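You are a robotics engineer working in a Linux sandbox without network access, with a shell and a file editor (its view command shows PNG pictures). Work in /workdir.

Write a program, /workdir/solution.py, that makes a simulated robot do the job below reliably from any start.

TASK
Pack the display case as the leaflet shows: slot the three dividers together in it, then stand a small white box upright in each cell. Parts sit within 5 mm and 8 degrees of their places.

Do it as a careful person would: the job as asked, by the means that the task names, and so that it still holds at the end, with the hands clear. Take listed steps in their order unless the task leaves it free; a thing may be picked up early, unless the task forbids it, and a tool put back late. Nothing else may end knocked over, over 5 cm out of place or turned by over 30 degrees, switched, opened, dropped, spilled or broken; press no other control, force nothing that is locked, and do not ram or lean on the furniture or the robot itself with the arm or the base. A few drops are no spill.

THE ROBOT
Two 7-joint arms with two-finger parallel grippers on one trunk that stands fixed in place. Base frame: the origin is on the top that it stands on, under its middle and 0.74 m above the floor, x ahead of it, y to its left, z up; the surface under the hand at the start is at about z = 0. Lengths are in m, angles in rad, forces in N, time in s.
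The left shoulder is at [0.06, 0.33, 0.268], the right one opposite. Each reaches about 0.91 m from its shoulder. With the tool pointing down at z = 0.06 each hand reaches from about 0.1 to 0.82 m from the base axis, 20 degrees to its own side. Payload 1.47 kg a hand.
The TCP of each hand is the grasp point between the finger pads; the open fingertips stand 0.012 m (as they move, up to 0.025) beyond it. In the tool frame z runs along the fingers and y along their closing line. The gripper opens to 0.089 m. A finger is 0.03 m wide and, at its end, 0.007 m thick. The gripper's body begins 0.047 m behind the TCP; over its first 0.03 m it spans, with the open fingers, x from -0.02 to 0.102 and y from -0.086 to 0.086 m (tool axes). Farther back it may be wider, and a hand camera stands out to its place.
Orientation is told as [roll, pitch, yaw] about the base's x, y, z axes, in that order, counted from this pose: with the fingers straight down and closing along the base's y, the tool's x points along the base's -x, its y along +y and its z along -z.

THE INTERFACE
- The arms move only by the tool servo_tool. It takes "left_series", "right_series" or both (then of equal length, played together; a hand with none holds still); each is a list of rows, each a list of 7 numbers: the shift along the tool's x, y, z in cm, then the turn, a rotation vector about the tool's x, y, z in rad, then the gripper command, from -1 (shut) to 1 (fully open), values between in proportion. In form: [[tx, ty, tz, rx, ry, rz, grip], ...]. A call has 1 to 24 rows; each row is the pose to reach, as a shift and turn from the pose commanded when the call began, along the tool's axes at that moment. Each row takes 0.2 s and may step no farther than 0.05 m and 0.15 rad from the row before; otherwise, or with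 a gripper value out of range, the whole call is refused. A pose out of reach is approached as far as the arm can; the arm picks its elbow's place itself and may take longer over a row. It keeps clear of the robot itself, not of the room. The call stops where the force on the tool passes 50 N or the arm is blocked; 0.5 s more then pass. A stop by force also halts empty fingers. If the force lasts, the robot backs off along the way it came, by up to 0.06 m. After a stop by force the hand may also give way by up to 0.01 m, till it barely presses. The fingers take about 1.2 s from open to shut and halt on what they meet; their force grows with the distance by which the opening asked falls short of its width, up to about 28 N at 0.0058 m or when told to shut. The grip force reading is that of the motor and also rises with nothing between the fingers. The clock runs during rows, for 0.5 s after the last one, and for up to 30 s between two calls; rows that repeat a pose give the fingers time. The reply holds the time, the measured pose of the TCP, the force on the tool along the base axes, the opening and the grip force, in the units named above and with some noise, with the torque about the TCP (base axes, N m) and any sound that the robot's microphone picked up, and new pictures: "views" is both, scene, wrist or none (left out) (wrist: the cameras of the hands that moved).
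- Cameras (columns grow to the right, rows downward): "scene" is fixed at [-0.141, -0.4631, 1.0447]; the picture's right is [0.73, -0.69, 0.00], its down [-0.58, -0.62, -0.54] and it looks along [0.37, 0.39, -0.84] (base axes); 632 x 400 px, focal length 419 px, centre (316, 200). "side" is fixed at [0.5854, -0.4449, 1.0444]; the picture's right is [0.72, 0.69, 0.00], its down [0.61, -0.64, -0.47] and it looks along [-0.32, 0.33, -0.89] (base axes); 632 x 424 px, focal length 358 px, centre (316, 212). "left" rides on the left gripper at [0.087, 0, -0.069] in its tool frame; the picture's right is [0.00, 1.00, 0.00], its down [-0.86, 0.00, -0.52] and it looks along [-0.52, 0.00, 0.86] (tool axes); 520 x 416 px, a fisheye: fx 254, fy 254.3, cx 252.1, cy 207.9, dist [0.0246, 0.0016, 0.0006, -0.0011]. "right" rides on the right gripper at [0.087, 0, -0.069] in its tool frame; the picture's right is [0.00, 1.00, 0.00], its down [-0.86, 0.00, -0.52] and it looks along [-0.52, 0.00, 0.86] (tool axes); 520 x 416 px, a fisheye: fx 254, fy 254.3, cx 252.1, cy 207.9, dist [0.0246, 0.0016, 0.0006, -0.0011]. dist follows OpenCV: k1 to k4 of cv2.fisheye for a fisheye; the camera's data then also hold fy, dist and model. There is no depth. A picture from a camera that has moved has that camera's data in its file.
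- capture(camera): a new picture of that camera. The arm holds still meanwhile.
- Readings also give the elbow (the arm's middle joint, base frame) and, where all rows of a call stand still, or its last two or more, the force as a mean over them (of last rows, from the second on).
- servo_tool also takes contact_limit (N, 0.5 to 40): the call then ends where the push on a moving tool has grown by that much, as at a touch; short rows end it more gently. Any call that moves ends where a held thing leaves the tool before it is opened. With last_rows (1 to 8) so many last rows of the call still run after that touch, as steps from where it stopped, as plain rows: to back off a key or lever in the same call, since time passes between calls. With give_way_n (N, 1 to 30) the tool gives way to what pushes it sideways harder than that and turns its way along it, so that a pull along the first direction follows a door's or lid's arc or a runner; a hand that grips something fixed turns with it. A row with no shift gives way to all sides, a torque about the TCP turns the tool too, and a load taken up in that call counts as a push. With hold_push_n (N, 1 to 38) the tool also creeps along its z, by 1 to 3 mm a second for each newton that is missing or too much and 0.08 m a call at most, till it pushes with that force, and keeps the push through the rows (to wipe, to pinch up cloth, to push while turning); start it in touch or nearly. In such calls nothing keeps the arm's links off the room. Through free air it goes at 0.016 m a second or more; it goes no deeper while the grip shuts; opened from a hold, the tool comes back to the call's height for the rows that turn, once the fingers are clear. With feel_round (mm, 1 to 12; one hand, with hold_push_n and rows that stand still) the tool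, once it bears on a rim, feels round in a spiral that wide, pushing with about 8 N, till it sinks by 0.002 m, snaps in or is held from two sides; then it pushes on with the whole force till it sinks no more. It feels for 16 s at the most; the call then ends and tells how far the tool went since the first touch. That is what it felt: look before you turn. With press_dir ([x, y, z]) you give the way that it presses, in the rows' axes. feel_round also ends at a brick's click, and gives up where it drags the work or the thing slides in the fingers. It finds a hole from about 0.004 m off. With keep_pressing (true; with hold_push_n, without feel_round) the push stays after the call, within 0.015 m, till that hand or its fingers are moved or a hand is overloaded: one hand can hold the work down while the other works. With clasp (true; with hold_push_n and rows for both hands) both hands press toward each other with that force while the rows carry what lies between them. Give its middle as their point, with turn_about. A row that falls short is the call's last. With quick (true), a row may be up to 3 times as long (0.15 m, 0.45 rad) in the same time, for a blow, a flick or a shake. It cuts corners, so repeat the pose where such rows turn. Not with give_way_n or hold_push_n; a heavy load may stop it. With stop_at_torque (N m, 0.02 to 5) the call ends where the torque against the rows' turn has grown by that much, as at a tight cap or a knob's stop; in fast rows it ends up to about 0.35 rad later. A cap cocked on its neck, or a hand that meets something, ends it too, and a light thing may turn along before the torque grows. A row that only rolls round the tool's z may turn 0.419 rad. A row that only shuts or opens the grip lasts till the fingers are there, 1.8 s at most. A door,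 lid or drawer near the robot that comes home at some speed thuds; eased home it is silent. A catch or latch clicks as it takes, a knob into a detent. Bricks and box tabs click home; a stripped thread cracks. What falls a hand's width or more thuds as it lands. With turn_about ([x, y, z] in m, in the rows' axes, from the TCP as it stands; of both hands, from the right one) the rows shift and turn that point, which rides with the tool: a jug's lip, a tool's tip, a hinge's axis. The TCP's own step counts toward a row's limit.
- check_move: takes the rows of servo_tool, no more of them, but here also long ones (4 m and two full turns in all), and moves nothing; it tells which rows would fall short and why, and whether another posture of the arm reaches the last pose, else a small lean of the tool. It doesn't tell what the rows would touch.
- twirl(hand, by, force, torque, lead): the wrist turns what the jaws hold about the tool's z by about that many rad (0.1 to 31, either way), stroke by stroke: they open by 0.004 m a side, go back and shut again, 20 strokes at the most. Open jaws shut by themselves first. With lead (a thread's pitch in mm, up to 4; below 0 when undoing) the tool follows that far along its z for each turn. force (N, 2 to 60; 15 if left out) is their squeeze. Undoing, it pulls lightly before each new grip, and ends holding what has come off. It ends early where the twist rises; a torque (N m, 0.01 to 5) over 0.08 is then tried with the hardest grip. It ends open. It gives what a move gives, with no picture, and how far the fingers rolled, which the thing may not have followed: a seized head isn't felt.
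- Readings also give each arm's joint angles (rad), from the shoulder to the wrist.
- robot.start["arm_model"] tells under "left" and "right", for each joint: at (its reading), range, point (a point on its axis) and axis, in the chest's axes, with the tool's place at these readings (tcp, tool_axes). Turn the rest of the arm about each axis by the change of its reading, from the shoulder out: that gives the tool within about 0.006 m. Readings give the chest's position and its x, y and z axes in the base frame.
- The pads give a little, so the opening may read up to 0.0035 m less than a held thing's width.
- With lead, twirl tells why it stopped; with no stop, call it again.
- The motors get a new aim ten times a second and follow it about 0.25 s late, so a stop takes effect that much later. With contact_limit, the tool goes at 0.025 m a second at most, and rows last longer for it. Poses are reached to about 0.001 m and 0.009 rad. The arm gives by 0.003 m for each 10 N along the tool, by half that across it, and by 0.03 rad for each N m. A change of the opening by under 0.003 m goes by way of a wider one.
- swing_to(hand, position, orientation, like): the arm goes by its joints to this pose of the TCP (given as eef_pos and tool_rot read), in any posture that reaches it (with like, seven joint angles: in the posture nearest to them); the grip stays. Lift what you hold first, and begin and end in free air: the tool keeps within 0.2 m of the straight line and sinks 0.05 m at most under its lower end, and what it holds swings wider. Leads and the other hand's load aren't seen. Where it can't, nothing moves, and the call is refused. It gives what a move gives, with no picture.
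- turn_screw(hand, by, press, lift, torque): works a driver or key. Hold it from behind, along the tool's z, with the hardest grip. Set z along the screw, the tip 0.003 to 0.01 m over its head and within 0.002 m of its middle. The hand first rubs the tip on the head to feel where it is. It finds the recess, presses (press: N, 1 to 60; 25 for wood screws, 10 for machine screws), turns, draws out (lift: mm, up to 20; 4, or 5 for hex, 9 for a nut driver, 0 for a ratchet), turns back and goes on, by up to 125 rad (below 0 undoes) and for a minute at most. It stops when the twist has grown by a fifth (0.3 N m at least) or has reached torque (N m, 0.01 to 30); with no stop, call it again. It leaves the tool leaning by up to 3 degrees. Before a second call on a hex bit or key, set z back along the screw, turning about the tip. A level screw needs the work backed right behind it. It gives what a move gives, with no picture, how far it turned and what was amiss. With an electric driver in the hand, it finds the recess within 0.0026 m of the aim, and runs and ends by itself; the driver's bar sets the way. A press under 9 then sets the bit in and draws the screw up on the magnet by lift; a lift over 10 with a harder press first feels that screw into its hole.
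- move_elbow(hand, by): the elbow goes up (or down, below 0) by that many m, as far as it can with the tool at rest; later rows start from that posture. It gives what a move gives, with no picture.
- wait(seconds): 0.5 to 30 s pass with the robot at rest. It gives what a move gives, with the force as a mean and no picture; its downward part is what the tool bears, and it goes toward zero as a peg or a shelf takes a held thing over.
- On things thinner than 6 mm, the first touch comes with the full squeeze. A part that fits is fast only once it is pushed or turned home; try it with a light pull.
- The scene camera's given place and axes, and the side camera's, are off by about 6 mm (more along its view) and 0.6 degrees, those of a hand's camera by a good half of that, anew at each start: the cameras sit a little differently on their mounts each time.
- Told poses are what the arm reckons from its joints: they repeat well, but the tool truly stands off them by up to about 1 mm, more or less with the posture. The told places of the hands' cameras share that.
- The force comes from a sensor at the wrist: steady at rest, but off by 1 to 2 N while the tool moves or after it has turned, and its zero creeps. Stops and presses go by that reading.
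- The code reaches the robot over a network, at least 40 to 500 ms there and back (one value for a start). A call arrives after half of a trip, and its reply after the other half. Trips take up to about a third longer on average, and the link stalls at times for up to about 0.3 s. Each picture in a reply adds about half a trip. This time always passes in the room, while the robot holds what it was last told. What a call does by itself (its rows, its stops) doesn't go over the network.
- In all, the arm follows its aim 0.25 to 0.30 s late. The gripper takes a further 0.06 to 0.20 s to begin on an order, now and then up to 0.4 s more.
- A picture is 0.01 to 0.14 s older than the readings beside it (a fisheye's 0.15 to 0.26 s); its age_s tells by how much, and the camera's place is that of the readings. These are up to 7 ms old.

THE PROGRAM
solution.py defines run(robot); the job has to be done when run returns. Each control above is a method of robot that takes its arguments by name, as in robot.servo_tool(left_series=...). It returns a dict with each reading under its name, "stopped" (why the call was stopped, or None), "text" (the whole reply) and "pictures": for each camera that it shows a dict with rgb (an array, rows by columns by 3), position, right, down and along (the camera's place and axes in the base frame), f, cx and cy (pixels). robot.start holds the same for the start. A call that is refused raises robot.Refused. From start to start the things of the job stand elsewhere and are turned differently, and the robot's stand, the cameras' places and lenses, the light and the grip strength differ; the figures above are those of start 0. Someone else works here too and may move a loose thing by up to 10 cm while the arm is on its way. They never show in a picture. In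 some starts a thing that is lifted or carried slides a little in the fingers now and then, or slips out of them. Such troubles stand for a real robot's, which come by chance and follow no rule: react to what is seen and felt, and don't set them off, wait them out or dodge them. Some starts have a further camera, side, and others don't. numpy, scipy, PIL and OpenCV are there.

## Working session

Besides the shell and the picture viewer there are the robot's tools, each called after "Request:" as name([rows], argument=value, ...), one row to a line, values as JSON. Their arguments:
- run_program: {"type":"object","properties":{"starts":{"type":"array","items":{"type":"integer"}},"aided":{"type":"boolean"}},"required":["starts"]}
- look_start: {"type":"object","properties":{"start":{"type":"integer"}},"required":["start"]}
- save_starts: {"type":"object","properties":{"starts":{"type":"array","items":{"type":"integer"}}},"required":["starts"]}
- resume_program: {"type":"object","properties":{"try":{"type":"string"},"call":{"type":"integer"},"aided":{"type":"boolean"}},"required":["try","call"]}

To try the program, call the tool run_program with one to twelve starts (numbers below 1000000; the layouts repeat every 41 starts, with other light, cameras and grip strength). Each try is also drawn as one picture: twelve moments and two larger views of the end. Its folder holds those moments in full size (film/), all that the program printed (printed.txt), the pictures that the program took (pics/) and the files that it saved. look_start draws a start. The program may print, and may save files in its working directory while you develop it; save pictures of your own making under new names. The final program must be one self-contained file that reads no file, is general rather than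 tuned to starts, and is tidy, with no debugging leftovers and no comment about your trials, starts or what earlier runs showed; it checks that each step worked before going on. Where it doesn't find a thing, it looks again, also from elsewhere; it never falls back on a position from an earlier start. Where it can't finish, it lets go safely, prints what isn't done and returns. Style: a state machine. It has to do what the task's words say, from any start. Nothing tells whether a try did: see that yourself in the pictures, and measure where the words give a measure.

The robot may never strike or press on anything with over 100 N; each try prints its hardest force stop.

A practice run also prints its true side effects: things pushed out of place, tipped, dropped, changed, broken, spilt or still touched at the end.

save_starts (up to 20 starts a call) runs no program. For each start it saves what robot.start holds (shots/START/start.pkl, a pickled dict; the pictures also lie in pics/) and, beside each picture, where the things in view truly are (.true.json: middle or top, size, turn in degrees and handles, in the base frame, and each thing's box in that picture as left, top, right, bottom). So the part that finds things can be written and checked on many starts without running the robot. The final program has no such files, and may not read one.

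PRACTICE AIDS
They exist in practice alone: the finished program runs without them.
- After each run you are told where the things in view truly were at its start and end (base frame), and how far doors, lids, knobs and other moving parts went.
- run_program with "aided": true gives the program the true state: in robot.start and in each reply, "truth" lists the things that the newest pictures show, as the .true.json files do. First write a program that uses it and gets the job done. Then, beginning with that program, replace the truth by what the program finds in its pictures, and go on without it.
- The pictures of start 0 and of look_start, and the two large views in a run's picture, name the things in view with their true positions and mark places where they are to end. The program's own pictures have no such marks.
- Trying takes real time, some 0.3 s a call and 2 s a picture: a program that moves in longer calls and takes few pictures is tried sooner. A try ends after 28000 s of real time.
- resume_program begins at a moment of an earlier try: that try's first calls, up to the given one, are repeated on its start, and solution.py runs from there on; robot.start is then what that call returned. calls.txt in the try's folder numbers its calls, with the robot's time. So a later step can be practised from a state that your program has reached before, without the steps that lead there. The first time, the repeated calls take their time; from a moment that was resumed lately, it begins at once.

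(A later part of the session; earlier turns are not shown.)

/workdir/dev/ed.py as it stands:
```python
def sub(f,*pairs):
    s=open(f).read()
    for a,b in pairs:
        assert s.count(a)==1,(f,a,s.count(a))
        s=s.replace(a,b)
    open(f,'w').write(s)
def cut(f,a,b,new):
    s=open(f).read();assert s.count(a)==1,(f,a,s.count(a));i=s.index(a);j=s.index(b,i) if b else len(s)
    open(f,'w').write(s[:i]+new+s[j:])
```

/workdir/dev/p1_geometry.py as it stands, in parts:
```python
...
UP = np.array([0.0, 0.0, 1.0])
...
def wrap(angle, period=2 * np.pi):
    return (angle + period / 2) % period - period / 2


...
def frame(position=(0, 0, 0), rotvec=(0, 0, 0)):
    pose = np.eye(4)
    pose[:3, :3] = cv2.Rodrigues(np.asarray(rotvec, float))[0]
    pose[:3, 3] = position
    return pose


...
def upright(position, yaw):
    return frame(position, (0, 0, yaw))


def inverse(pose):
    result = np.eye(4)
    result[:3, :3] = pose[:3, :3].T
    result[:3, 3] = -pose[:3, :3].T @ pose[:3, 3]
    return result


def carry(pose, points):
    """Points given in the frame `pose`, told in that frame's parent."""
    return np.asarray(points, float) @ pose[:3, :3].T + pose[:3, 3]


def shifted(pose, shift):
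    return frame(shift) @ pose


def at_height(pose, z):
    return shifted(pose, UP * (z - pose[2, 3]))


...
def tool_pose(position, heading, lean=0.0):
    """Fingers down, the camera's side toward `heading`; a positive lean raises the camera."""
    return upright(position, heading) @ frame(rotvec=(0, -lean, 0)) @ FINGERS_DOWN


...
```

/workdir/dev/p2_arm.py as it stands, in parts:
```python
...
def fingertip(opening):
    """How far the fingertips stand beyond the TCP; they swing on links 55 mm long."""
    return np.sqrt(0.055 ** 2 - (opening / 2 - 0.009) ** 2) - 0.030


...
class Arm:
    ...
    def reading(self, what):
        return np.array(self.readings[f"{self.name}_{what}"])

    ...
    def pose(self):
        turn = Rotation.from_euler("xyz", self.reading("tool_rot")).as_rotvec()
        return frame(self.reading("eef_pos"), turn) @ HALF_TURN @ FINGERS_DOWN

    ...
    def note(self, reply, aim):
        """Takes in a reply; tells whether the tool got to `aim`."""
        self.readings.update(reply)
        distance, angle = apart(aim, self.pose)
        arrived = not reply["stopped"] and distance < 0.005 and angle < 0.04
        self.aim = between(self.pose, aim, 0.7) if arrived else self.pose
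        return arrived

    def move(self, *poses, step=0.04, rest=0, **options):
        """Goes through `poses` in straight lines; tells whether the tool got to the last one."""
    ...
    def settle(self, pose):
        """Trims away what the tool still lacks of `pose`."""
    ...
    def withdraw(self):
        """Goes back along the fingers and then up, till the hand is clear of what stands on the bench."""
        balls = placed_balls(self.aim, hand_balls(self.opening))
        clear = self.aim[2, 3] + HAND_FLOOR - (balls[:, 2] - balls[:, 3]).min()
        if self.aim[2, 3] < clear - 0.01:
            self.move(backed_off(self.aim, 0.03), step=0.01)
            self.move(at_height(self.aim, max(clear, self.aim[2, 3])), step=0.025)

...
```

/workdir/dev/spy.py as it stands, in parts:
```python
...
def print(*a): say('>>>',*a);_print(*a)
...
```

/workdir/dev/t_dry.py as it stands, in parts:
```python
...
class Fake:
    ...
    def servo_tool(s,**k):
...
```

```bash
cd /workdir/dev && cat p1_geometry.py p2_arm.py
```

```text
"""Packs the display case: short divider, two long dividers, then six boxes, far row first.

Poses are 4 x 4 matrices in the base frame. A part's own frame lies at its middle, with x along
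its length, y across its thickness and z up.
"""
import copy
import functools
import itertools
from dataclasses import dataclass, replace

import cv2
import numpy as np
from scipy import ndimage
from scipy.optimize import least_squares, linear_sum_assignment
from scipy.spatial.transform import Rotation

# ------------------------------------------------------------------------------ sizes (m)

CARD = 0.003
SIZES = {
    "case": (0.247, 0.174, 0.080),
    "short divider": (0.179, CARD, 0.088),
    "long divider": (0.239, CARD, 0.088),
    "stand": (0.239, 0.127, 0.088),     # the three dividers as they wait side by side
    "plate": (0.180, 0.180, 0.008),     # the foot of their stand
    "box": (0.115, 0.050, 0.115),
    "leaflet": (0.420, 0.004, 0.297),
}
PARTS = ("long divider", "short divider", "box")
TAB = 0.006             # by which the short divider's upper half is longer, at each end
ROW_PITCH = 0.057           # from one row of cells to the next
COLUMN_PITCH = 0.122
STAND_SLOTS = (("short divider", -0.062), ("long divider", 0.0), ("long divider", 0.062))
STAND_FLOOR = SIZES["plate"][2]
LEAFLET_LEAN = 0.49         # rad from upright
BOARD_BEHIND_CASE = 0.455   # from the middle of the case to the bench's back board
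BENCH_BESIDE_CASE = 0.6     # from there to either end of the bench
BENCH_FRONT = -0.06

FULL_OPENING = 0.089
FINGER_WIDTH = 0.030
FINGER_THICKNESS = 0.007
WRIST_LENGTH = 0.247        # from the TCP back to the level of the wrist's pitch joint
WRIST_OFFSET = 0.076        # from the tool's axis to that joint
CAMERA_PLACE = np.array([0.087, 0.0, -0.069])

# ------------------------------------------------------------------------------ geometry

UP = np.array([0.0, 0.0, 1.0])
FINGERS_DOWN = np.diag([1.0, -1.0, -1.0, 1.0])


def first_of(items):
    return items[0]


def wrap(angle, period=2 * np.pi):
    return (angle + period / 2) % period - period / 2


def unit(vector):
    return vector / np.maximum(np.linalg.norm(vector, axis=-1, keepdims=True), 1e-12)


def frame(position=(0, 0, 0), rotvec=(0, 0, 0)):
    pose = np.eye(4)
    pose[:3, :3] = cv2.Rodrigues(np.asarray(rotvec, float))[0]
    pose[:3, 3] = position
    return pose


def frames(positions, rotvecs):
    poses = np.tile(np.eye(4), (len(positions), 1, 1))
    poses[:, :3, :3], poses[:, :3, 3] = Rotation.from_rotvec(rotvecs).as_matrix(), positions
    return poses


def upright(position, yaw):
    return frame(position, (0, 0, yaw))


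def inverse(pose):
    result = np.eye(4)
    result[:3, :3] = pose[:3, :3].T
    result[:3, 3] = -pose[:3, :3].T @ pose[:3, 3]
    return result


def carry(pose, points):
    """Points given in the frame `pose`, told in that frame's parent."""
    return np.asarray(points, float) @ pose[:3, :3].T + pose[:3, 3]


def shifted(pose, shift):
    return frame(shift) @ pose


def at_height(pose, z):
    return shifted(pose, UP * (z - pose[2, 3]))


def yaw_of(pose):
    return np.arctan2(pose[1, 0], pose[0, 0])


def tilt_of(pose):
    return np.arccos(np.clip(pose[2, 2], -1, 1))


def heading_of(tool):
    """Where the camera's side of a tool would point if its fingers were swung straight down."""
    return np.arctan2(tool[1, 0] + tool[0, 1], tool[0, 0] - tool[1, 1])


def slant_of(tool):
    return np.pi - tilt_of(tool)


def turned_about(point, rotvec):
    return frame(point, rotvec) @ frame(-np.array(point))


def backed_off(tool, distance):
    return tool @ frame((0, 0, -distance))


def rotvec_of(pose):
    return Rotation.from_matrix(pose[:3, :3]).as_rotvec()


def apart(a, b):
    """Distance and angle between two poses."""
    step = inverse(a) @ b
    return np.linalg.norm(step[:3, 3]), np.linalg.norm(rotvec_of(step))


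def between(a, b, share):
    step = inverse(a) @ b
    return a @ frame(step[:3, 3] * share, rotvec_of(step) * share)


def tool_pose(position, heading, lean=0.0):
    """Fingers down, the camera's side toward `heading`; a positive lean raises the camera."""
    return upright(position, heading) @ frame(rotvec=(0, -lean, 0)) @ FINGERS_DOWN


def camera_pose(picture):
    return np.r_[np.transpose([picture[key] for key in ("right", "down", "along", "position")]), [(0, 0, 0, 1)]]


HALF_TURN = upright((0, 0, 0), np.pi)


@dataclass(eq=False)
class Thing:
    kind: str
    pose: np.ndarray
    packed: bool = False
    astray: bool = False    # it has fallen, and does not stand on the bench or in its stand
    size: tuple = None

    @property
    def half(self):
        return np.array(self.size or SIZES[self.kind]) / 2

    @property
    def middle(self):
        return self.pose[:3, 3]

    def distance(self, points):
        outside = np.abs(carry(inverse(self.pose), points)) - self.half
        return np.linalg.norm(np.maximum(outside, 0), axis=-1) + np.minimum(outside.max(axis=-1), 0)

    def entry(self, eye, rays):
        """After how many of its lengths each ray from `eye` meets the thing, and the axis of that face."""
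        start, rays = carry(inverse(self.pose), eye), rays @ self.pose[:3, :3] + 1e-9
        crossings = np.array([(side * (self.half + 0.0005) - start) / rays for side in (-1, 1)])
        nearer, leaves = crossings.min(axis=0), crossings.max(axis=0).min(axis=-1)
        enters = nearer.max(axis=-1)
        return np.where((enters < leaves) & (leaves > 0), enters, np.inf), nearer.argmax(axis=-1)

    def hides(self, points, eye):
        """Whether the thing stands between `eye` and each of the points."""
        return self.entry(eye, points - eye)[0] < 0.98

    def skin(self):
        """Points spread over the thing, in its own frame."""
        return np.array(list(itertools.product(np.linspace(-1, 1, 7), (-1, 1), (-1, 0, 1)))) * self.half


# ------------------------------------------------------------------------------ the arms

SWING_HEIGHT = 0.37
HAND_FLOOR = 0.19       # the lowest that any part of an empty hand travels


class Setback(Exception):
    """A step did not turn out as planned."""


def fingertip(opening):
    """How far the fingertips stand beyond the TCP; they swing on links 55 mm long."""
    return np.sqrt(0.055 ** 2 - (opening / 2 - 0.009) ** 2) - 0.030


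def hand_balls(opening):
    """Balls (x, y, z, radius) in the tool frame that enclose the gripper, its camera and the wrist."""
    tip = fingertip(opening)
    balls = [(0.087, 0, -0.069, 0.022), (0.055, 0, -0.105, 0.02), (-0.05, 0, -0.11, 0.03),
             (0, 0, -0.09, 0.045), (0, 0, -0.135, 0.05), (0, 0, -0.19, 0.048), (0, 0, -0.25, 0.055)]
    for side in (-1, 1):
        pad = opening / 2 + 0.004
        balls += [(x, side * pad, tip - z, 0.004) for x in (-0.011, 0, 0.011) for z in (0.004, 0.018, 0.032)]
        balls += [(0, side * (pad + 0.011), tip - 0.052, 0.015), (0, side * (pad + 0.018), tip - 0.072, 0.02)]
    return np.array(balls)


def placed_balls(pose, balls):
    return np.c_[carry(pose, balls[:, :3]), balls[:, 3]]


class Arm:
    """One arm: its readings, its kinematics and its moves in base-frame poses."""

    def __init__(self, robot, name, readings):
        self.robot, self.name, self.readings = robot, name, readings
        model = robot.start["arm_model"][name]
        chest = np.array(robot.start["chest position"])
        self.rest = np.array(model["at"])
        self.limits = np.array(model["range"])
        self.points = np.array(model["point"]) + chest
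        self.axes = unit(np.array(model["axis"]))
        self.rest_tool = frame(model["tcp"] + chest)
        self.rest_tool[:3, :3] = np.transpose(model["tool_axes"])
        self.shoulder = self.points[0]
        self.side = np.sign(self.shoulder[1])
        self.other = self.hold = None
        self.aim = self.pose
        self.asked_opening = FULL_OPENING
        self.camera_mount = inverse(self.pose) @ camera_pose(robot.start["pictures"][name])
        self.camera_error = np.zeros(7)     # shift, turn and relative error of the focal length
        self.parking = self.outward(2.15, 0.45, 0.42)
        self.aside = self.outward(0.4, 0.33, 0.43)  # on the way there, clear of the other hand
        self.parked_balls = self.link_balls(self.elbow_up(self.parking))

    def reading(self, what):
        return np.array(self.readings[f"{self.name}_{what}"])

    @property
    def pose(self):
        turn = Rotation.from_euler("xyz", self.reading("tool_rot")).as_rotvec()
        return frame(self.reading("eef_pos"), turn) @ HALF_TURN @ FINGERS_DOWN

    @property
    def joints(self):
        return self.reading("joint angles")

    @property
    def opening(self):
        return float(self.reading("width"))

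    @property
    def parked(self):
        return apart(self.pose, self.parking)[0] < 0.02

    @property
    def holds(self):
        return bool(self.hold) and self.grips(self.hold.width)

    def grips(self, width):
        return 0.85 * width - 0.0015 < self.opening < 1.22 * width + 0.001

    # kinematics

    def links(self, joints):
        """How each link is displaced from its place in the arm model."""
        pose, result = np.eye(4), []
        for point, axis, angle in zip(self.points, self.axes, joints - self.rest):
            turn = frame(rotvec=axis * angle)
            turn[:3, 3] = point - turn[:3, :3] @ point
            pose = pose @ turn
            result.append(pose)
        return np.array(result)

    def skeleton(self, joints):
        """The joints' points and axes, and the tool's pose."""
        links = self.links(joints)
        points = np.einsum("nij,nj->ni", links[:, :3, :3], self.points) + links[:, :3, 3]
        axes = np.einsum("nij,nj->ni", links[:, :3, :3], self.axes)
        return points, axes, links[-1] @ self.rest_tool

    def solve(self, pose, joints):
        """Joint angles near `joints` that put the tool at `pose`, or None."""
        for _ in range(60):
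            points, axes, tool = self.skeleton(joints)
            error = np.r_[pose[:3, 3] - tool[:3, 3], 0.3 * rotvec_of(pose @ inverse(tool))]
            if np.linalg.norm(error) < 1e-3:
                return joints
            jacobian = np.r_[np.cross(axes, tool[:3, 3] - points).T, 0.3 * axes.T]
            for _ in range(2):
                step = jacobian.T @ np.linalg.solve(jacobian @ jacobian.T + 1e-4 * np.eye(6), error)
                at_limit = np.where(step > 0, joints >= self.limits[:, 1], joints <= self.limits[:, 0])
                jacobian = jacobian * ~at_limit
            joints = np.clip(joints + step / max(1.0, np.abs(step).max() / 0.25), *self.limits.T)
        return None

    def azimuth(self, position):
        return np.arctan2(position[1] - self.shoulder[1], position[0] - self.shoulder[0])

    def outward(self, angle, radius, z, lean=0.0):
        """The pose at `radius` from the arm's column, by `angle` to its own side, with the camera outside."""
        heading = self.side * angle
        return tool_pose((*(self.shoulder[:2] + radius * np.array([np.cos(heading), np.sin(heading)])), z), heading, lean)

    def gate_to(self, pose):
        """The pose near `pose` at which a swing from or to the parking place ends."""
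        gate = self.outward(np.clip(self.side * self.azimuth(pose[:3, 3]), -1.0, 2.1), 0.33, SWING_HEIGHT + 0.02)
        return gate @ frame(rotvec=(0, 0, -np.clip(self.span_and_roll(pose)[1], -1.5, 1.5)))

    def span_and_roll(self, pose):
        """With the elbow up: the distance from shoulder to wrist, and the camera's turn from outward."""
        reach = pose[:3, 3] - WRIST_LENGTH * pose[:3, 2] - self.shoulder
        x, y, z = reach @ pose[:3, :3]
        return np.hypot(np.hypot(x, y) - WRIST_OFFSET, z), np.arctan2(y, x)

    def strain(self, pose):
        """0 for an easy pose, growing toward the limits of the arm, infinite beyond them."""
        span, roll = self.span_and_roll(pose)
        shares = np.array([(span - 0.57) / 0.068, (0.19 - span) / 0.062, (abs(roll) - 2.0) / 0.8])
        return np.inf if shares.max() > 1 else np.sum(np.maximum(shares, 0) ** 2)

    def elbow_up(self, pose):
        """The joint angles for `pose` with the elbow high."""
        _, roll = self.span_and_roll(pose)
        azimuth = self.azimuth(pose[:3, 3] - WRIST_LENGTH * pose[:3, 2])
        return self.solve(pose, np.array([-self.side * azimuth, -0.2, 0, 2.1, 0, 1.24, self.side * roll]))

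    def link_balls(self, joints):
        """Balls that enclose the column, the upper arm and the forearm; the first three never move."""
        points, axes, _ = self.skeleton(joints)
        axes = -self.side * axes
        shoulder, upper, elbow, wrist = points[1], points[2], points[3], points[5]
        along = unit(upper - shoulder)
        back = axes[4] * np.sign(axes[4] @ (elbow - wrist))
        balls = [(*shoulder[:2], z, 0.05) for z in (0.05, 0.11, 0.17)]
        balls += [(*(shoulder + along * s), 0.055) for s in (0, 0.13, 0.2)]
        balls += [(*(shoulder + along * s + axes[1] * 0.075), 0.055) for s in (0, 0.06, 0.12)]
        balls += [(*elbow, 0.06), (*(elbow - axes[3] * 0.07), 0.055)]
        balls += [(*(wrist + back * 0.27 - axes[3] * 0.04), 0.055)]
        balls += [(*(wrist + back * s), 0.05) for s in (0, 0.13, 0.2)]
        balls += [(*(wrist + back * s - axes[5] * 0.05), 0.045) for s in (0, 0.07)]
        return np.array(balls)

    def balls(self):
        return np.r_[self.link_balls(self.joints), placed_balls(self.pose, hand_balls(self.opening))]

    # moves

    def rows(self, poses):
        grip = 2 * self.asked_opening / FULL_OPENING - 1
        rows, turn = [], np.zeros(3)
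        for pose in poses:
            step = inverse(self.aim) @ pose
            short = rotvec_of(step)
            turn = min(short, short - 2 * np.pi * unit(short), key=lambda option: np.linalg.norm(option - turn))
            rows.append(np.r_[100 * step[:3, 3], turn, grip].tolist())
        return {f"{self.name}_series": rows}

    def note(self, reply, aim):
        """Takes in a reply; tells whether the tool got to `aim`."""
        self.readings.update(reply)
        distance, angle = apart(aim, self.pose)
        arrived = not reply["stopped"] and distance < 0.005 and angle < 0.04
        self.aim = between(self.pose, aim, 0.7) if arrived else self.pose
        return arrived

    def move(self, *poses, step=0.04, rest=0, **options):
        """Goes through `poses` in straight lines; tells whether the tool got to the last one."""
        path, previous = [], self.aim
        for pose in poses:
            distance, angle = apart(previous, pose)
            count = max(1, int(np.ceil(max(distance / step, angle / min(0.13, 5 * step)))))
            path += [between(previous, pose, (k + 1) / count) for k in range(count)]
            previous = pose
        path += [previous] * rest
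        for first in range(0, len(path), 24):
            part = path[first:first + 24]
            if not self.note(self.robot.servo_tool(**self.rows(part), **options), part[-1]):
                return False
        return True

    def settle(self, pose):
        """Trims away what the tool still lacks of `pose`."""
        for _ in range(3):
            distance, angle = apart(self.pose, pose)
            if distance < 0.0005 and angle < 0.004:
                return
            self.aim = self.pose
            self.move(pose, step=0.01, rest=1)

    def can_follow(self, poses):
        if len(poses) > 24:
            poses = poses[:2] + [poses[round(k)] for k in np.linspace(2, len(poses) - 2, 21)] + poses[-1:]
        return "fall short" not in self.robot.check_move(**self.rows(poses))["text"]

    def may_swing(self, pose):
        """Whether the pose is high and near enough for a swing, whose way is not known exactly."""
        near = np.linalg.norm(pose[:2, 3] - self.shoulder[:2]) < 0.46
        aside = self.side * pose[1, 3] > 0.42
        return pose[2, 3] > SWING_HEIGHT and near and slant_of(pose) < 0.8 and (aside or self.other.parked)

    def swing(self, pose):
        """Goes to `pose` by the joints, ending with the elbow up."""
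        angles = Rotation.from_matrix((pose @ FINGERS_DOWN @ HALF_TURN)[:3, :3]).as_euler("xyz")
        joints = self.elbow_up(pose)
        if joints is None:
            return False
        try:
            reply = self.robot.swing_to(hand=self.name, position=pose[:3, 3].tolist(),
                                        orientation=angles.tolist(), like=joints.tolist())
        except self.robot.Refused:
            return False
        return self.note(reply, pose)

    def set_opening(self, opening):
        self.asked_opening = float(np.clip(opening, 0, FULL_OPENING))
        self.move(self.aim)

    def withdraw(self):
        """Goes back along the fingers and then up, till the hand is clear of what stands on the bench."""
        balls = placed_balls(self.aim, hand_balls(self.opening))
        clear = self.aim[2, 3] + HAND_FLOOR - (balls[:, 2] - balls[:, 3]).min()
        if self.aim[2, 3] < clear - 0.01:
            self.move(backed_off(self.aim, 0.03), step=0.01)
            self.move(at_height(self.aim, max(clear, self.aim[2, 3])), step=0.025)

    def come_to_rest(self):
        self.readings.update(self.robot.wait(seconds=0.8))

    def look(self):
        self.come_to_rest()
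        return View(self.robot.capture(camera=self.name)["pictures"][self.name], self)
```

```bash
cd /workdir/dev && sed -n 322,492p p5_job.py
```

```text
            if not arm.holds:
                self.let_go(arm)
        if self.arm.holds:
            self.raise_part()
            return self.remeasure_case if self.misses == MOST_MISSES else self.regrasp
        if not self.calibrated:
            return self.survey
        return self.search if self.part in self.bench.things and not self.part.packed else self.take_stock

    def search(self):
        """Looks from high up at where the part was last known."""
        hand = self.arm.pose[:2, 3]
        back = (self.part.middle[:2] - hand) / 2
        target = np.r_[hand + unit(back) * min(np.linalg.norm(back), 0.12), 0.03]
        self.arm.asked_opening = FULL_OPENING
        self.bench.things.remove(self.part)
        self.views, self.surveys = self.look_round(target, 3, 0.40), 0
        return self.find_fallen

    def find_fallen(self):
        """Seeks a missing part, however it lies, in the latest views."""
        if self.part in self.bench.things or self.part.kind not in self.missing:
            self.part = Thing(self.missing[0], np.eye(4))
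        found = [self.finder(self.part, pair).search() for pair in zip(self.views, self.views[1:])]
        pose, rating = max(found, key=lambda result: result[1], default=(None, 0))
        if rating < LEAST_RATING / 2:
            return self.take_stock
        self.part.pose, self.part.astray = pose, True
        self.bench.things.append(self.part)
        return self.examine

    def examine(self):
        """Measures from near by how the part lies."""
        part, views = self.part, []
        for arm in sorted(self.arms, key=lambda arm: np.linalg.norm(arm.shoulder - part.middle) - 0.15 * (arm is self.arm)):
            if len(views) < 3:
                self.use(arm)
                arm.asked_opening = FULL_OPENING
                views += self.look_round(part.middle, 4, 0.30)
        expected, rating = part.pose, 0
        if views:
            part.pose, rating = self.finder(part, views).search()
            if apart(expected, part.pose)[0] < 0.08 and self.remeasure_neighbours(views):
                part.pose, rating = self.finder(part, views).search()
        if rating < LEAST_RATING:
            self.bench.things.remove(part)
            return self.take_stock
        return self.judge if apart(expected, part.pose)[0] < 0.08 else self.examine

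    def judge(self):
        """Tells a part that has landed in a place, or stands as it should, from one that has to be rescued."""
        part, vacant = self.part, [place for place in self.places if not place.part]
        for self.place in vacant:
            if self.place.kind == part.kind and sits_at(part, self.goal_of(self.place), 0.02):
                return self.revisit
        self.place = vacant[0]
        stood = standing(part.kind, (*part.middle[:2], yaw_of(part.pose))).pose
        if sits_at(part, stood, 0.004) and self.bench.case.distance(part.middle) > 0:
            part.pose, part.astray = stood, False
        if self.missing and self.surveys < len(SURVEYS):
            return self.find_fallen
        return self.rescue if part.astray and part.kind == self.place.kind else self.choose

    # states: getting a fallen part back

    def rescue(self):
        """Takes the part as it lies if a hand can; else tips it up or drags it to where there is room."""
        part, plans = self.part, Rescue(self.bench, self.part)
        self.rescues += 1
        self.remedy = plans.seizure(part.pose, self.barred)
        if self.remedy:
            return self.seize
        in_the_way = self.bench.case.distance(carry(part.pose, part.skin()) * (1, 1, 0.1)).min() < 0
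        if not in_the_way and part not in self.put_off:
            self.put_off.add(part)
            if any(not other.astray for other in self.bench.all(part.kind, packed=False)):
                return self.choose
        self.remedy = plans.tipping(part.pose, self.barred)
        if self.remedy:
            return self.tip_up
        self.remedy = plans.drag(self.barred)
        if self.remedy:
            return self.drag
        if not self.barred:
            print(f"No hand can get at the fallen {part.kind}.")
            return self.finish
        self.barred.clear()
        return self.examine

    def seize(self):
        way, part = self.remedy, self.part
        self.use(way.arm)
        self.barred.add(way.key)
        if not self.come_down(self.arm, part.pose @ way.reach, way.opening):
            return self.rescue
        if way.first:
            self.straddle(way.first)
        self.arm.set_opening(0)
        deeper = (inverse(part.pose @ way.grasp) @ self.arm.pose)[2, 3]
        self.arm.hold = Hold(part, backed_off(way.grasp, -deeper))
        for rise in (0.025, 0.075):
            self.arm.move(shifted(self.arm.aim, rise * UP), step=0.005, contact_limit=15)
            self.check_grip()
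        self.raise_part()
        return self.regrasp

    def tip_up(self):
        way = self.remedy
        self.barred.add(way.key)
        self.stroke(way.arm, list(way.poses(22)))
        self.part.pose = way.outcome(self.part.pose)
        return self.examine

    def drag(self):
        arm, start, end = self.remedy
        self.stroke(arm, [start, end])
        self.part.pose = shifted(self.part.pose, (end - start)[:3, 3])
        return self.examine

    def regrasp(self):
        """Gets a known grasp: a divider is measured in the hand, a box stood down as upright as can be."""
        if self.part.kind != "box":
            return self.show
        self.use(self.arm)
        self.part.astray, grasp = True, self.arm.hold.grasp
        for turn in map(quarter_turn, (0, 1, -1, 2)):
            self.transfer = slant_of(turn @ grasp) < MOST_SLANT and self.relay(self.part, [(self.arm, grasp, 0)], turn)
            if self.transfer:
                return self.bring
        return self.lay_aside

    def show(self):
        """Holds the divider up to the other hand's camera, to measure how it sits in the fingers."""
        arm, part, hold = self.arm, self.part, self.arm.hold
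        self.step_aside(arm.other)
        pose = tool_pose((0, 0, 0), 0.5 * arm.side) @ inverse(hold.grasp)
        self.present([shifted(pose, (x, 0.03 * arm.side, SHOWING_HEIGHT) - pose[:3, 3]) for x in (0.33, 0.27, 0.39)])
        arm.other.asked_opening = FULL_OPENING
        views = []
        for distance, turn in itertools.product((0.23, 0.28), (0.9, 0.05, 0.5)):
            pose = view_pose(part.middle, -arm.side * (np.pi / 2 - turn), -0.85, distance)
            if len(views) < 2 and self.travel(arm.other, pose):
                views.append(arm.other.look())
        self.check_grip()
        if views:
            pose, rating = self.finder(part, views).refine(arm.pose @ hold.possible_poses())
            if rating > LEAST_RATING:
                hold.correct(inverse(arm.pose) @ pose)
        self.transfer = arm not in self.barred and suits_packing(part, hold.grasp) and self.onward(arm, hold.grasp)
        return self.level if self.transfer else self.hand_over

    def hand_over(self):
        """The other hand takes the divider by its top."""
        giver, taker, part = self.arm, self.arm.other, self.part
        plans, given = Rescue(self.bench, part), giver.hold.grasp
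        options = sorted(plans.takeovers(given), key=lambda option: option[1] + 10 * (not self.onward(taker, option[0])))
        for taken, _ in options:
            pose = plans.meeting(giver, given, taken)
            if pose is not None:
                break
        else:
            return self.lay_aside
        self.step_aside(taker)
        self.present([pose])
        taker.asked_opening = approach_opening(part)
        waiting = backed_off(part.pose @ taken, STANDOFF)
        if not self.travel(taker, waiting):
            return self.lay_aside
        if taker.move(part.pose @ taken, step=0.004, contact_limit=TOUCH):
            taker.set_opening(0)
        if not taker.grips(width_in(part, taken)):
```

```bash
cd /workdir/dev && cat spy.py exp5.py exp6.py o.sh o2.sh sv.py ed.py
```

```text
# ---- development only
import pickle,time,traceback
np.set_printoptions(precision=1,suppress=True,linewidth=220)
LOG=[];OUT=[];CUR={'tag':'','t0':time.time(),'limit':3300};_print=print
class Done(Exception): pass
def say(*a): OUT.append(' '.join(str(x) for x in a))
def print(*a): say('>>>',*a);_print(*a)
def _things(T):
    out=[]
    for t in T or []:
        k={'display case':'case','small white box':'box'}.get(t['name'],t['name'])
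        if k in SIZES: out.append(Thing(k,upright(t['centre'],np.radians(t['yaw']))));out[-1].tilt=t['tilt']
    return out
class Spy:
    def __init__(s,r): s.r=r;s.start=r.start;s.Refused=r.Refused
    def __getattr__(s,n):
        def call(**k):
            try: r=getattr(s.r,n)(**k)
            except s.Refused as e: say('   refused',n,str(e)[:150]);raise
            if r.get('truth'): CUR['truth']=r['truth']
            if n=='check_move':
                if 'short' in r['text'] and not OUT[-1].startswith('   check'): say('   check:',r['text'][:30],r['text'].partition('(')[2][:90])
            elif n=='capture':
                J=CUR['job'];a=[a for a in J.arms if a.name==k['camera']][0];p=dict(r['pictures'][a.name]);p['png']=cv2.imencode('.png',p.pop('rgb'))[1]
                LOG.append(dict(tag=CUR['tag'],name=a.name,pic=p,truth=r.get('truth'),mount=a.camera_mount,cal=a.camera_error,things=[(t.kind,t.pose,t.packed,t.astray) for t in J.bench.things if t is not J.part],stand=J.bench.stand and J.bench.stand.pose,part=J.part and (J.part.kind,J.part.pose),grasp=J.arm.hold and J.arm.hold.grasp,rd={k:v for k,v in a.readings.items() if k not in('pictures','truth','text','arm_model')}))
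            else:
                h=k.get('hand') or('left' if 'left_series' in k else 'right')
                if r.get('stopped') and CUR['tag'] not in('press',) and not(CUR['tag']=='insert' and 'contact' in r['stopped'][:80] and 0): say('   stop',CUR['tag'],r['stopped'][11:60],np.array(r[h+'_eef_pos'])*1e3,'F',r[h+'_force'])
            if r.get('heard'): say('   HEARD',r['heard'])
            return r
        return call
_update=Hold.update
def _u(s,v):
    a=_update(s,v);sl=np.r_[s.slide[:3]*1e3,np.degrees(s.slide[3:])]
    if a<.75 or np.abs(sl-getattr(s,'last',0)).max()>1.2: say(f'   hold #{len(LOG)-1} {a:.2f}',sl)
    s.last=sl;return a
Hold.update=_u
_learn=Aiming.learn
def _l(s,aim,sh): say('   miss',aim*1e3,round(sh*1e3,1));_learn(s,aim,sh)
Aiming.learn=_l
def _near(kind,p):
    c=[t for l in LOG[-2:] for t in _things(l['truth']) if t.kind==kind]
    return min(c,key=lambda t:np.linalg.norm(t.middle-p)) if c else None
def _err(kind,P):
    t=_near(kind,P[:3,3]);return t and np.r_[(P[:3,3]-t.middle)*1e3,np.degrees(tilt_of(P))-t.tilt]
_refine=Finder.polish
_rn=Job.remeasure_neighbours
def rn(J,v):
    CUR['mute']=1;old={t:t.pose for t in J.bench.things+[J.bench.stand] if t};r=_rn(J,v);CUR['mute']=0
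    if r: say('   PUSHED',[(t.kind,(P[:3,3]*1e3).round(),(t.middle*1e3).round() if t in J.bench.things+[J.bench.stand] else 'gone') for t,P in old.items() if t.pose is not P or t not in J.bench.things+[J.bench.stand]])
    return r
Job.remeasure_neighbours=rn
def _r(s,poses):
    P,r=_refine(s,poses);CUR.get('mute') or say(f'   found {s.kind} {r:.2f}',(P[:3,3]*1e3).round(),'tilt',round(np.degrees(tilt_of(P))),'err',_err(s.kind,P));return P,r
Finder.polish=_r
_correct=Hold.correct
def _c(s,P):
    g=s.grasp;_correct(s,P);d=inverse(g)@s.grasp;say('   corrected',d[:3,3]*1e3,np.degrees(rotvec_of(d)),'err',_err(s.part.kind,CUR['job'].arm.pose@inverse(s.grasp)))
Hold.correct=_c
QUIET='raise_hands survey find_case take_stock approach grip lift bring align insert release judge find_fallen'.split()
def _wrap(name):
    f=getattr(Job,name)
    def g(J):
        if time.time()-CUR['t0']>CUR['limit']: raise Done('TIME')
        CUR['tag']=name;r=f(J);a=J.arm;pre=f"{a.readings['clock']:.0f} #{len(LOG)-1} {name}"
        if name=='calibrate_cameras': say(pre,*[np.r_[b.camera_error[:3]*1e3,np.degrees(b.camera_error[3:6])*10,b.camera_error[6]*1e3] for b in J.arms],J.bench.case.middle*1e3,round(np.degrees(yaw_of(J.bench.case.pose)),2))
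        elif name=='find_parts': say(pre,J.missing,[(t.kind[:2],*(t.middle[:2]*1e3).round().astype(int).tolist()) for t in J.bench.things if not t.packed])
        elif name=='choose':
            if r==J.approach: t=J.transfer;say(pre,J.place.name,t.arm.name,f'cost {t.cost:.1f} lean {np.arcsin(t.grasp[2,0]):.1f} off {t.grasp[0,3]*1e3:.0f}',t.part.middle[:2]*1e3,'' if t.packs else 'RELAY')
        elif name=='regrasp' and r==J.bring: t=J.transfer;say(pre,f'cost {t.cost:.1f} slant {slant_of(t.goal@t.grasp):.2f} tilt {tilt_of(t.goal):.1f}',t.goal[:2,3]*1e3)
        elif name=='press': say('  ',pre,'misses',J.misses)
        elif name=='rescue':
            w=J.remedy;say(pre,CUR['names'][r.__func__],f'{w.arm.name} first {w.first} cost {w.cost:.1f} slant {slant_of(J.part.pose@w.reach):.1f} at {w.grasp[:3,3]*1e3} suits {suits_packing(J.part,w.grasp)}' if isinstance(w,Seizure) else (w.arm.name,w.key[0],round(w.turn),round(float(w.risen),2)) if isinstance(w,Tipping) else '')
        elif name not in QUIET: say(pre,a.name,'->',CUR['names'].get(getattr(r,'__func__',0)))
        return r
    setattr(Job,name,g);CUR.setdefault('names',{})[g]=name
for _n in QUIET+'calibrate_cameras find_parts choose set_down press inspect revisit recover search examine rescue seize tip_up drag regrasp show hand_over level lay_aside remeasure_case finish'.split():
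    if hasattr(Job,_n): _wrap(_n)
def run(robot):
    say('begin')
    try:
        CUR['job']=J=Job(Spy(robot));J.run()
    except Done as e: say('DONE',e)
    except Exception: say(traceback.format_exc()[-900:]);raise
    finally:
        say('real s',round(time.time()-CUR['t0']),'cpu',round(time.process_time()));pickle.dump(LOG,open('log.pkl','wb'));open('out.txt','w').write('\n'.join(OUT)+'\n')

# forced drops, to practise the rescue
_bring=Job.bring
def drop(J,rng,lo=.03,hi=1):
    a=J.arm;end=lifted(J.part,J.transfer.goal)@a.hold.grasp
    path=next(filter(a.can_follow,J.routes(a,a.aim,end,a.hold)))
    k=int(rng.uniform(lo,hi)**1.5*len(path));first=max(0,k-8)
    if first: a.move(*path[:first],step=.048)
    rest=(path[first:]+[path[-1]]*6)[:k-first+8];rows=a.rows(rest)
    for r in rows[a.name+'_series'][max(0,k-first-1):]: r[6]=1 if J.part.kind=='box' else -.5
    a.note(J.robot.servo_tool(**rows),rest[-1]);say('DROP',J.part.kind,k,'of',len(path),path[k][:2,3]*1e3);a.set_opening(0);J.check_grip()
def bring(J):
    if not hasattr(J,'rng'):
        J.rng=np.random.default_rng(int(J.robot.start['pictures']['scene']['rgb'].sum())+SEED);J.todo=DROPS(J.rng)
    n=sum(p.part is not None for p in J.places)
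    if not J.todo and n>J.lastn and STOP: raise Done('ok')
    if J.todo and n>=J.todo[0]: J.lastn=n;J.todo.pop(0);drop(J,J.rng)
    return _bring(J)
Job.bring=bring;CUR['names'][bring]='bring'
SEED=0;STOP=True;CUR['limit']=2100;MOST_SETBACKS=8
DROPS=lambda r:[int(r.integers(0,3)),3] if r.random()<.6 else [3,4]

# boxes laid flat on purpose, to practise tipping and dragging
_order=packing_order
def packing_order(): return _order()[3:]
class Always(set):
    def __contains__(s,x): return CUR['tag']=='rescue'
def lift(J):
    if not hasattr(J,'rng'):
        J.rng=np.random.default_rng(int(J.robot.start['pictures']['scene']['rgb'].sum()));J.put_off=Always();J.flats=0
    if J.flats==4: raise Done('ok')
    CUR['tag']='lift';J.flats+=1;a=J.arm;p=J.part;P=p.pose;g=a.hold.grasp
    J.raise_part();S=J.bench.solids([p])+[J.bench.case]
    def room(Q,s):
        pts=carry(Q,lattice((-.06,0,.06),s*np.array([.04,.09,.15]),[-.03]));return min(t.distance(pts).min() for t in S) if pts[:,0].max()<.66 else 0
    C=[P]+sorted([Q@T for Q in J.rng.permutation(J.bench.free_places(p))[:60] for T in(np.eye(4),HALF_TURN)],key=lambda Q:apart(Q,P)[0])
    for Q,s in itertools.product(C,(1,-1)):
        low=shifted(Q,.004*UP)@turned_about((0,s*.025,-.0575),(-s*.55,0,0))
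        if room(Q,s)>.005 and np.isfinite(J.bench.column_cost(a,p,g,low,.089,[p])) and J.travel(a,lifted(p,Q)@g): break
    else: raise Done('no room')
    a.move(shifted(Q,.01*UP)@g,low@g,step=.02);a.set_opening(.089);a.move(backed_off(a.aim,.05));a.withdraw();a.hold=None
    p.pose=Q@turned_about((0,s*.025,-.0575),(-s*np.pi/2,0,0));p.astray=True;say('FLAT',p.middle*1e3);return J.examine
Job.lift=lift;CUR['names'][lift]='lift'
CUR['limit']=1000;MOST_SETBACKS=8
# usage: o.sh run starts...
r=$1; shift; for s in $@; do echo "== $s"; grep -vE "^begin|calibrate_cameras|find_parts \[\]|stop insert|misses 0|recover .* -> search|search .* -> find_fallen|-> judge|level .* -> bring|which stand 0 mm" /workdir/runs/${r}_start$s/out.txt | cut -c1-190; done
r=$1; shift; for s in $@; do sh o.sh $r $s | awk '/found/{if(!f)print;f=1;next}{f=0;print}' | grep -vE "stop (drag|set_down|tip_up)|-> examine|-> regrasp" | sed 's/err \[.*//' | cut -c1-120 | tr '\n' '|' | sed 's/| */|/g;s/  */ /g'; echo; done
from vt import *
import pickle
def L(run,s): return pickle.load(open(f'/workdir/runs/{run}_start{s}/log.pkl','rb'))
def bench_of(l):
    B=Bench(mkarms());B.arms[1].other,B.arms[0].other=B.arms;B.things=[Thing(*t) for t in l['things']];B.stand=None if l['stand'] is None else Thing('stand',l['stand']);return B
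if __name__=='__main__':
    ims=[];C={}
    for a in sys.argv[3:]:
        s,i=a.split(':');C[s]=C.get(s) or L(sys.argv[1],s);l=C[s][int(i)];v=mkview(l)
        im=wire(v,[Thing(*l['part'])]) if l['part'] and l['tag']in('show','examine') else img(v);cv2.putText(im,a+' '+l['tag'],(5,15),0,.5,(0,255,255));ims.append(im)
    n=3 if len(ims)!=4 else 2
    while len(ims)%n and len(ims)>n: ims.append(0*ims[0])
    cv2.imwrite(f'/workdir/v/{sys.argv[2]}.png',np.vstack([np.hstack(ims[k:k+n]) for k in range(0,len(ims),n)]))
def sub(f,*pairs):
    s=open(f).read()
    for a,b in pairs:
        assert s.count(a)==1,(f,a,s.count(a))
        s=s.replace(a,b)
    open(f,'w').write(s)
def cut(f,a,b,new):
    s=open(f).read();assert s.count(a)==1,(f,a,s.count(a));i=s.index(a);j=s.index(b,i) if b else len(s)
    open(f,'w').write(s[:i]+new+s[j:])
```

```bash
cd /workdir/dev && cat > exp10.py <<'EOF'

np.set_printoptions(precision=1,suppress=True)
class A(Arm):
    def __init__(s,robot,name): s.robot=robot;s.name=name;s.readings=dict(robot.wait(seconds=.5));s.aim=s.pose;s.asked_opening=0;s.hold=None
def run(robot):
    a=A(robot,'left');a.move(at_height(a.aim,.2));home=np.array([.41,.69])
    def box():
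        T=robot.capture(camera='left')['truth'];t=min([t for t in T if 'box' in t['name']],key=lambda t:np.linalg.norm(t['centre'][:2]-home))
        assert np.linalg.norm(t['centre'][:2]-home)<.2
        return np.array(t['centre']),np.pi/2+wrap(np.radians(t['yaw']),np.pi/2)
    def up(c): a.move(at_height(a.aim,.22),tool_pose((*c[:2],.25),.7),step=.045)
    def feel(P):
        a.move(at_height(P,.2),shifted(P,.005*UP),step=.045);a.settle(shifted(P,.005*UP));a.move(shifted(P,-.01*UP),step=.001,contact_limit=2);return a.pose[2,3]-P[2,3]
    up((.38,.57));first=1
    for inset,l0,l1,N,pull,n,dl in SETS:
        c,yaw=box()
        if c[2]>.04:
            H=upright((*c[:2],0),yaw);P=H@tool_pose((-.05,0,.125),-np.pi/2);a.move(at_height(P,.22),P,shifted(P,.075*H[:3,0]),step=.02);up(home);robot.wait(seconds=1);c,yaw=box()
        if np.linalg.norm(c[:2]-home)>.025:
            P=tool_pose((*c[:2],.074),.7);dz=feel(P)-.002;a.move(shifted(P,dz*UP));a.move(tool_pose((*home,.074+dz),.7-yaw+np.pi/2),step=.008);up(home);c,yaw=box()
        H=upright((*c[:2],0),yaw)@frame((-.0575,0,0))
        def tool(s): return H@frame((inset/1e3-s*pull/1e3,0,.05),(0,-(l0+s*(l1-l0)),0))@tool_pose((.007,0,fingertip(0)),-np.pi/2)
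        dz=feel(tool(0));t0=a.readings['clock']
        rows=[shifted(tool(t),dz*UP) for t in np.linspace(0,1,n)]
        d=a.aim[:3,:3].T@H[:3,:3]@(np.sin(dl),0,-np.cos(dl))
        r=robot.servo_tool(**a.rows(rows),hold_push_n=N,press_dir=d.tolist());a.note(r,rows[-1]);a.aim=a.pose;f=a.reading('force')@H[:3,:3]
        if first: print(r['text'][:300],r['stopped']);first=0
        e=carry(inverse(H)@a.pose,(0,0,fingertip(0)))*1e3;dt=a.readings['clock']-t0
        a.withdraw();up(c);c2,_=box();print((inset,l0,l1,N,pull,n,dl),round(dz*1e3,1),'UP' if c2[2]>.04 else 'no',round((c2-c)@H[:3,0]*1e3),'tip',e[::2],'F',f[::2],round(dt,1),(r['stopped'] or '')[:30])
SETS=[(4,.5,.5,8,32,24,.5),(4,.5,.5,8,40,24,.5),(4,.2,.55,8,35,24,.3),(4,.2,.55,8,35,24,0),(7,.5,.5,8,40,24,.5),(2,.5,.5,8,40,24,.5),(0,.15,.55,8,35,24,.3),(-3,.15,.55,8,35,24,.3),(4,.5,.5,12,40,24,.5)]
EOF
cat p1_geometry.py p2_arm.py exp10.py > ../solution.py
```

```text
(no output)
```

Request:
resume_program(try="019_start122", call=127, aided=true)

```text
start 122: the program ran to its end; ended at 506 s after 117 calls; force stops 0; side effects: none; picture: runs/027_start122/film.png
truly, at the start (base frame, m): short divider middle [0.134, 0.571, 0.052], turned -60.0 degrees; long divider middle [0.187, 0.603, 0.052], turned -60.0 degrees; long divider middle [0.241, 0.634, 0.052], turned -60.0 degrees; small white box middle [0.176, 0.048, 0.058], turned 119.0 degrees; small white box middle [0.262, -0.143, 0.058], turned 143.0 degrees; small white box middle [0.291, 0.031, 0.058], turned -85.0 degrees; small white box middle [0.476, 0.041, 0.058], turned -69.0 degrees; small white box middle [0.444, 0.202, 0.058], turned 117.0 degrees; small white box middle [0.392, -0.162, 0.058], turned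 119.0 degrees; divider stand middle [0.187, 0.603, 0.015], turned -60.0 degrees; display case middle [0.285, 0.25, 0.04], turned -90.0 degrees; leaflet middle [0.62, 0.356, 0.133], turned -87.0 degrees
truly, at the end (base frame, m): short divider middle [0.134, 0.571, 0.052], turned -60.0 degrees; long divider middle [0.187, 0.603, 0.052], turned -60.0 degrees; long divider middle [0.241, 0.634, 0.052], turned -60.0 degrees; small white box middle [0.414, 0.681, 0.025], turned 180.0 degrees; small white box middle [0.262, -0.143, 0.058], turned 143.0 degrees; small white box middle [0.291, 0.031, 0.058], turned -85.0 degrees; small white box middle [0.476, 0.041, 0.058], turned -69.0 degrees; small white box middle [0.444, 0.202, 0.058], turned 117.0 degrees; small white box middle [0.392, -0.162, 0.058], turned 119.0 degrees; divider stand middle [0.187, 0.603, 0.015], turned -60.0 degrees; masking tape middle [0.62, 0.82, 0.013], turned -90.0 degrees; leaflet middle [0.62, 0.356, 0.133], turned -87.0 degrees
clock: 307.2
left_eef_pos: [0.4092, 0.598, 0.0688]
left_tool_rot: [-0.504, 0.003, 3.14]
left_force: [-1.1, -1.6, 7.5]
left_moment: [0.11, 0.11, 0.06]
left_width: 0.0
left_gripper_force: 18.7
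left_joint angles: [-0.562, 0.115, 0.002, 2.487, -1.066, 0.485, 0.389]
left_elbow: [0.133, 0.3759, 0.5532]
ri None
(4, 0.5, 0.5, 8, 32, 24, 0.5) -0.8 no -9 tip [-16.8  47.6] F [-1.6  7.5] 5.6 
(4, 0.5, 0.5, 8, 40, 24, 0.5) -1.0 no -4 tip [-24.1  45.1] F [-2.6  7.6] 5.7 
(4, 0.2, 0.55, 8, 35, 24, 0.3) -0.2 no -117 tip [-16.9  51.8] F [ 5.2 14.4] 5.7 
(4, 0.2, 0.55, 8, 35, 24, 0) -0.3 no -4 tip [-23.6  45.2] F [-1.5  5.4] 5.7 
(7, 0.5, 0.5, 8, 40, 24, 0.5) -1.0 no -4 tip [-22.3  46.7] F [-1.5  6.4] 5.7 
(2, 0.5, 0.5, 8, 40, 24, 0.5) -1.2 no 6 tip [-25.3  40.8] F [-0.5  1.9] 5.7 
(0, 0.15, 0.55, 8, 35, 24, 0.3) -0.2 no -8 tip [-23.8  44.3] F [-1.7  6.8] 5.6 
(-3, 0.15, 0.55, 8, 35, 24, 0.3) -0.8 no -4 tip [-25.3  42. ] F [-2.5  7.3] 5.6 
(4, 0.5, 0.5, 12, 40, 24, 0.5) -1.4 no 12 tip [-23.   40.1] F [0.4 0.5] 5.7
```

```bash
cd /workdir/dev && python - <<'EOF'
from ed import *
sub('exp10.py',("for inset,l0,l1,N,pull,n,dl in SETS","for inset,l0,l1,N,pull,n,dl,fw in SETS"),
("        if first: print(r['text'][:300],r['stopped']);first=0\n",""),
("        a.withdraw();up(c);c2,_=box();print((inset,l0,l1,N,pull,n,dl),","        ok=a.move(shifted(a.aim,H[:3,0]*fw/1e3+(.012-e[2]/1e3)*UP),step=.004,contact_limit=8)\n        a.withdraw();up(c);c2,_=box();print((inset,l0,l1,N,pull,n,dl,fw),ok,"))
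cut('exp10.py','SETS=[',None,"SETS=[(4,.5,.5,8,40,24,.5,0),(4,.5,.5,8,40,24,.5,15),(4,.5,.5,8,48,24,.5,10),(7,.5,.5,8,44,24,.5,10),(2,.5,.5,8,44,24,.5,10),(0,.5,.5,8,44,24,.5,10),(10,.5,.5,8,44,24,.5,10),(0,.15,.55,8,40,24,.3,10),(-3,.15,.55,8,40,24,.3,10),(-6,.15,.55,8,40,24,.3,10),(4,.15,.55,8,40,24,.3,10),(7,.15,.55,8,40,24,.3,10)]\n")
EOF
cat p1_geometry.py p2_arm.py exp10.py > ../solution.py
```

```text
(no output)
```

Request:
resume_program(try="019_start122", call=127, aided=true)

```text
start 122: the program ran to its end; ended at 687 s after 212 calls; force stops 0; side effects: none; picture: runs/028_start122/film.png
truly, at the start (base frame, m): short divider middle [0.134, 0.571, 0.052], turned -60.0 degrees; long divider middle [0.187, 0.603, 0.052], turned -60.0 degrees; long divider middle [0.241, 0.634, 0.052], turned -60.0 degrees; small white box middle [0.176, 0.048, 0.058], turned 119.0 degrees; small white box middle [0.262, -0.143, 0.058], turned 143.0 degrees; small white box middle [0.291, 0.031, 0.058], turned -85.0 degrees; small white box middle [0.476, 0.041, 0.058], turned -69.0 degrees; small white box middle [0.444, 0.202, 0.058], turned 117.0 degrees; small white box middle [0.392, -0.162, 0.058], turned 119.0 degrees; divider stand middle [0.187, 0.603, 0.015], turned -60.0 degrees; display case middle [0.285, 0.25, 0.04], turned -90.0 degrees; leaflet middle [0.62, 0.356, 0.133], turned -87.0 degrees
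truly, at the end (base frame, m): short divider middle [0.134, 0.571, 0.052], turned -60.0 degrees; long divider middle [0.187, 0.603, 0.052], turned -60.0 degrees; long divider middle [0.241, 0.634, 0.052], turned -60.0 degrees; small white box middle [0.413, 0.675, 0.025], turned 180.0 degrees; small white box middle [0.262, -0.143, 0.058], turned 143.0 degrees; small white box middle [0.291, 0.031, 0.058], turned -85.0 degrees; small white box middle [0.476, 0.041, 0.058], turned -69.0 degrees; small white box middle [0.444, 0.202, 0.058], turned 117.0 degrees; small white box middle [0.392, -0.162, 0.058], turned 119.0 degrees; divider stand middle [0.187, 0.603, 0.015], turned -60.0 degrees; masking tape middle [0.62, 0.82, 0.013], turned -90.0 degrees; leaflet middle [0.62, 0.356, 0.133], turned -87.0 degrees
(4, 0.5, 0.5, 8, 40, 24, 0.5, 0) True -1.1 UP -51 tip [-24.8  44.4] F [-2.6  6.1] 5.7 
(4, 0.5, 0.5, 8, 40, 24, 0.5, 15) False -1.1 no -115 tip [-20.4  51.4] F [ 4.7 12.7] 5.6 
(4, 0.5, 0.5, 8, 48, 24, 0.5, 10) True -1.2 no 8 tip [-30.6  38.5] F [-0.6 -0.3] 5.7 
(7, 0.5, 0.5, 8, 44, 24, 0.5, 10) True -1.0 no 18 tip [-26.3  45.7] F [-1.8  5.1] 5.7 
(2, 0.5, 0.5, 8, 44, 24, 0.5, 10) True -0.9 no 6 tip [-29.6  40.2] F [-1.3  2.1] 5.6 
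(0, 0.5, 0.5, 8, 44, 24, 0.5, 10) True -0.9 no 5 tip [-29.5  35.8] F [ 0.  -0.2] 5.6 
(10, 0.5, 0.5, 8, 44, 24, 0.5, 10) True -1.2 UP -41 tip [-24.6  48.3] F [-1.9  7.2] 5.7 
(0, 0.15, 0.55, 8, 40, 24, 0.3, 10) True -0.4 no 4 tip [-26.8  38.7] F [-0.3  0.1] 5.7 
(-3, 0.15, 0.55, 8, 40, 24, 0.3, 10) True -0.4 UP -42 tip [-29.2  39.6] F [-0.8  3.2] 5.7 
(-6, 0.15, 0.55, 8, 40, 24, 0.3, 10) True -0.9 no -10 tip [-30.9  36.1] F [-0.2 -0.3] 5.8 
(4, 0.15, 0.55, 8, 40, 24, 0.3, 10) True -0.2 UP -35 tip [-24.9  44.3] F [-2.1  6.2] 5.7 
(7, 0.15, 0.55, 8, 40, 24, 0.3, 10) False -0.4 no -16 tip [-23.3  48. ] F [-1.5  9.4] 5.7
```

```bash
cd /workdir/dev && python - <<'EOF'
from ed import *
sub('exp10.py',("for inset,l0,l1,N,pull,n,dl,fw in SETS:","for side,inset,l0,pull,fw,st in SETS:\n        l1=dl=l0;N=8;n=24"),
("tool_pose((.007,0,fingertip(0)),-np.pi/2)","tool_pose((.015 if side else .007,0,fingertip(0)),np.pi if side else -np.pi/2)"),
("step=.004,contact_limit=8)","**(dict(step=st/1e3) if st else dict(step=.004,contact_limit=8))) if f[0]<0 else None"),
("print((inset,l0,l1,N,pull,n,dl,fw),ok,round(dz*1e3,1),","print((side,inset,l0,pull,fw,st),ok,"),(",round(dt,1),(r['stopped'] or '')[:30])",")"))
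cut('exp10.py','SETS=[',None,"SETS=[(0,8,.5,42,30,0),(0,8,.5,42,30,0),(0,8,.5,42,50,0),(0,8,.5,42,0,0),(0,8,.5,44,10,15),(0,8,.5,44,30,15),(0,8,.5,44,20,45),(0,5,.5,42,20,45),(0,5,.5,42,40,0),(1,6,.4,42,10,0),(1,6,.4,48,30,0),(1,3,.4,42,30,0),(1,9,.4,48,10,0),(1,6,.4,55,20,15)]\n")
EOF
cat p1_geometry.py p2_arm.py exp10.py > ../solution.py
```

```text
(no output)
```

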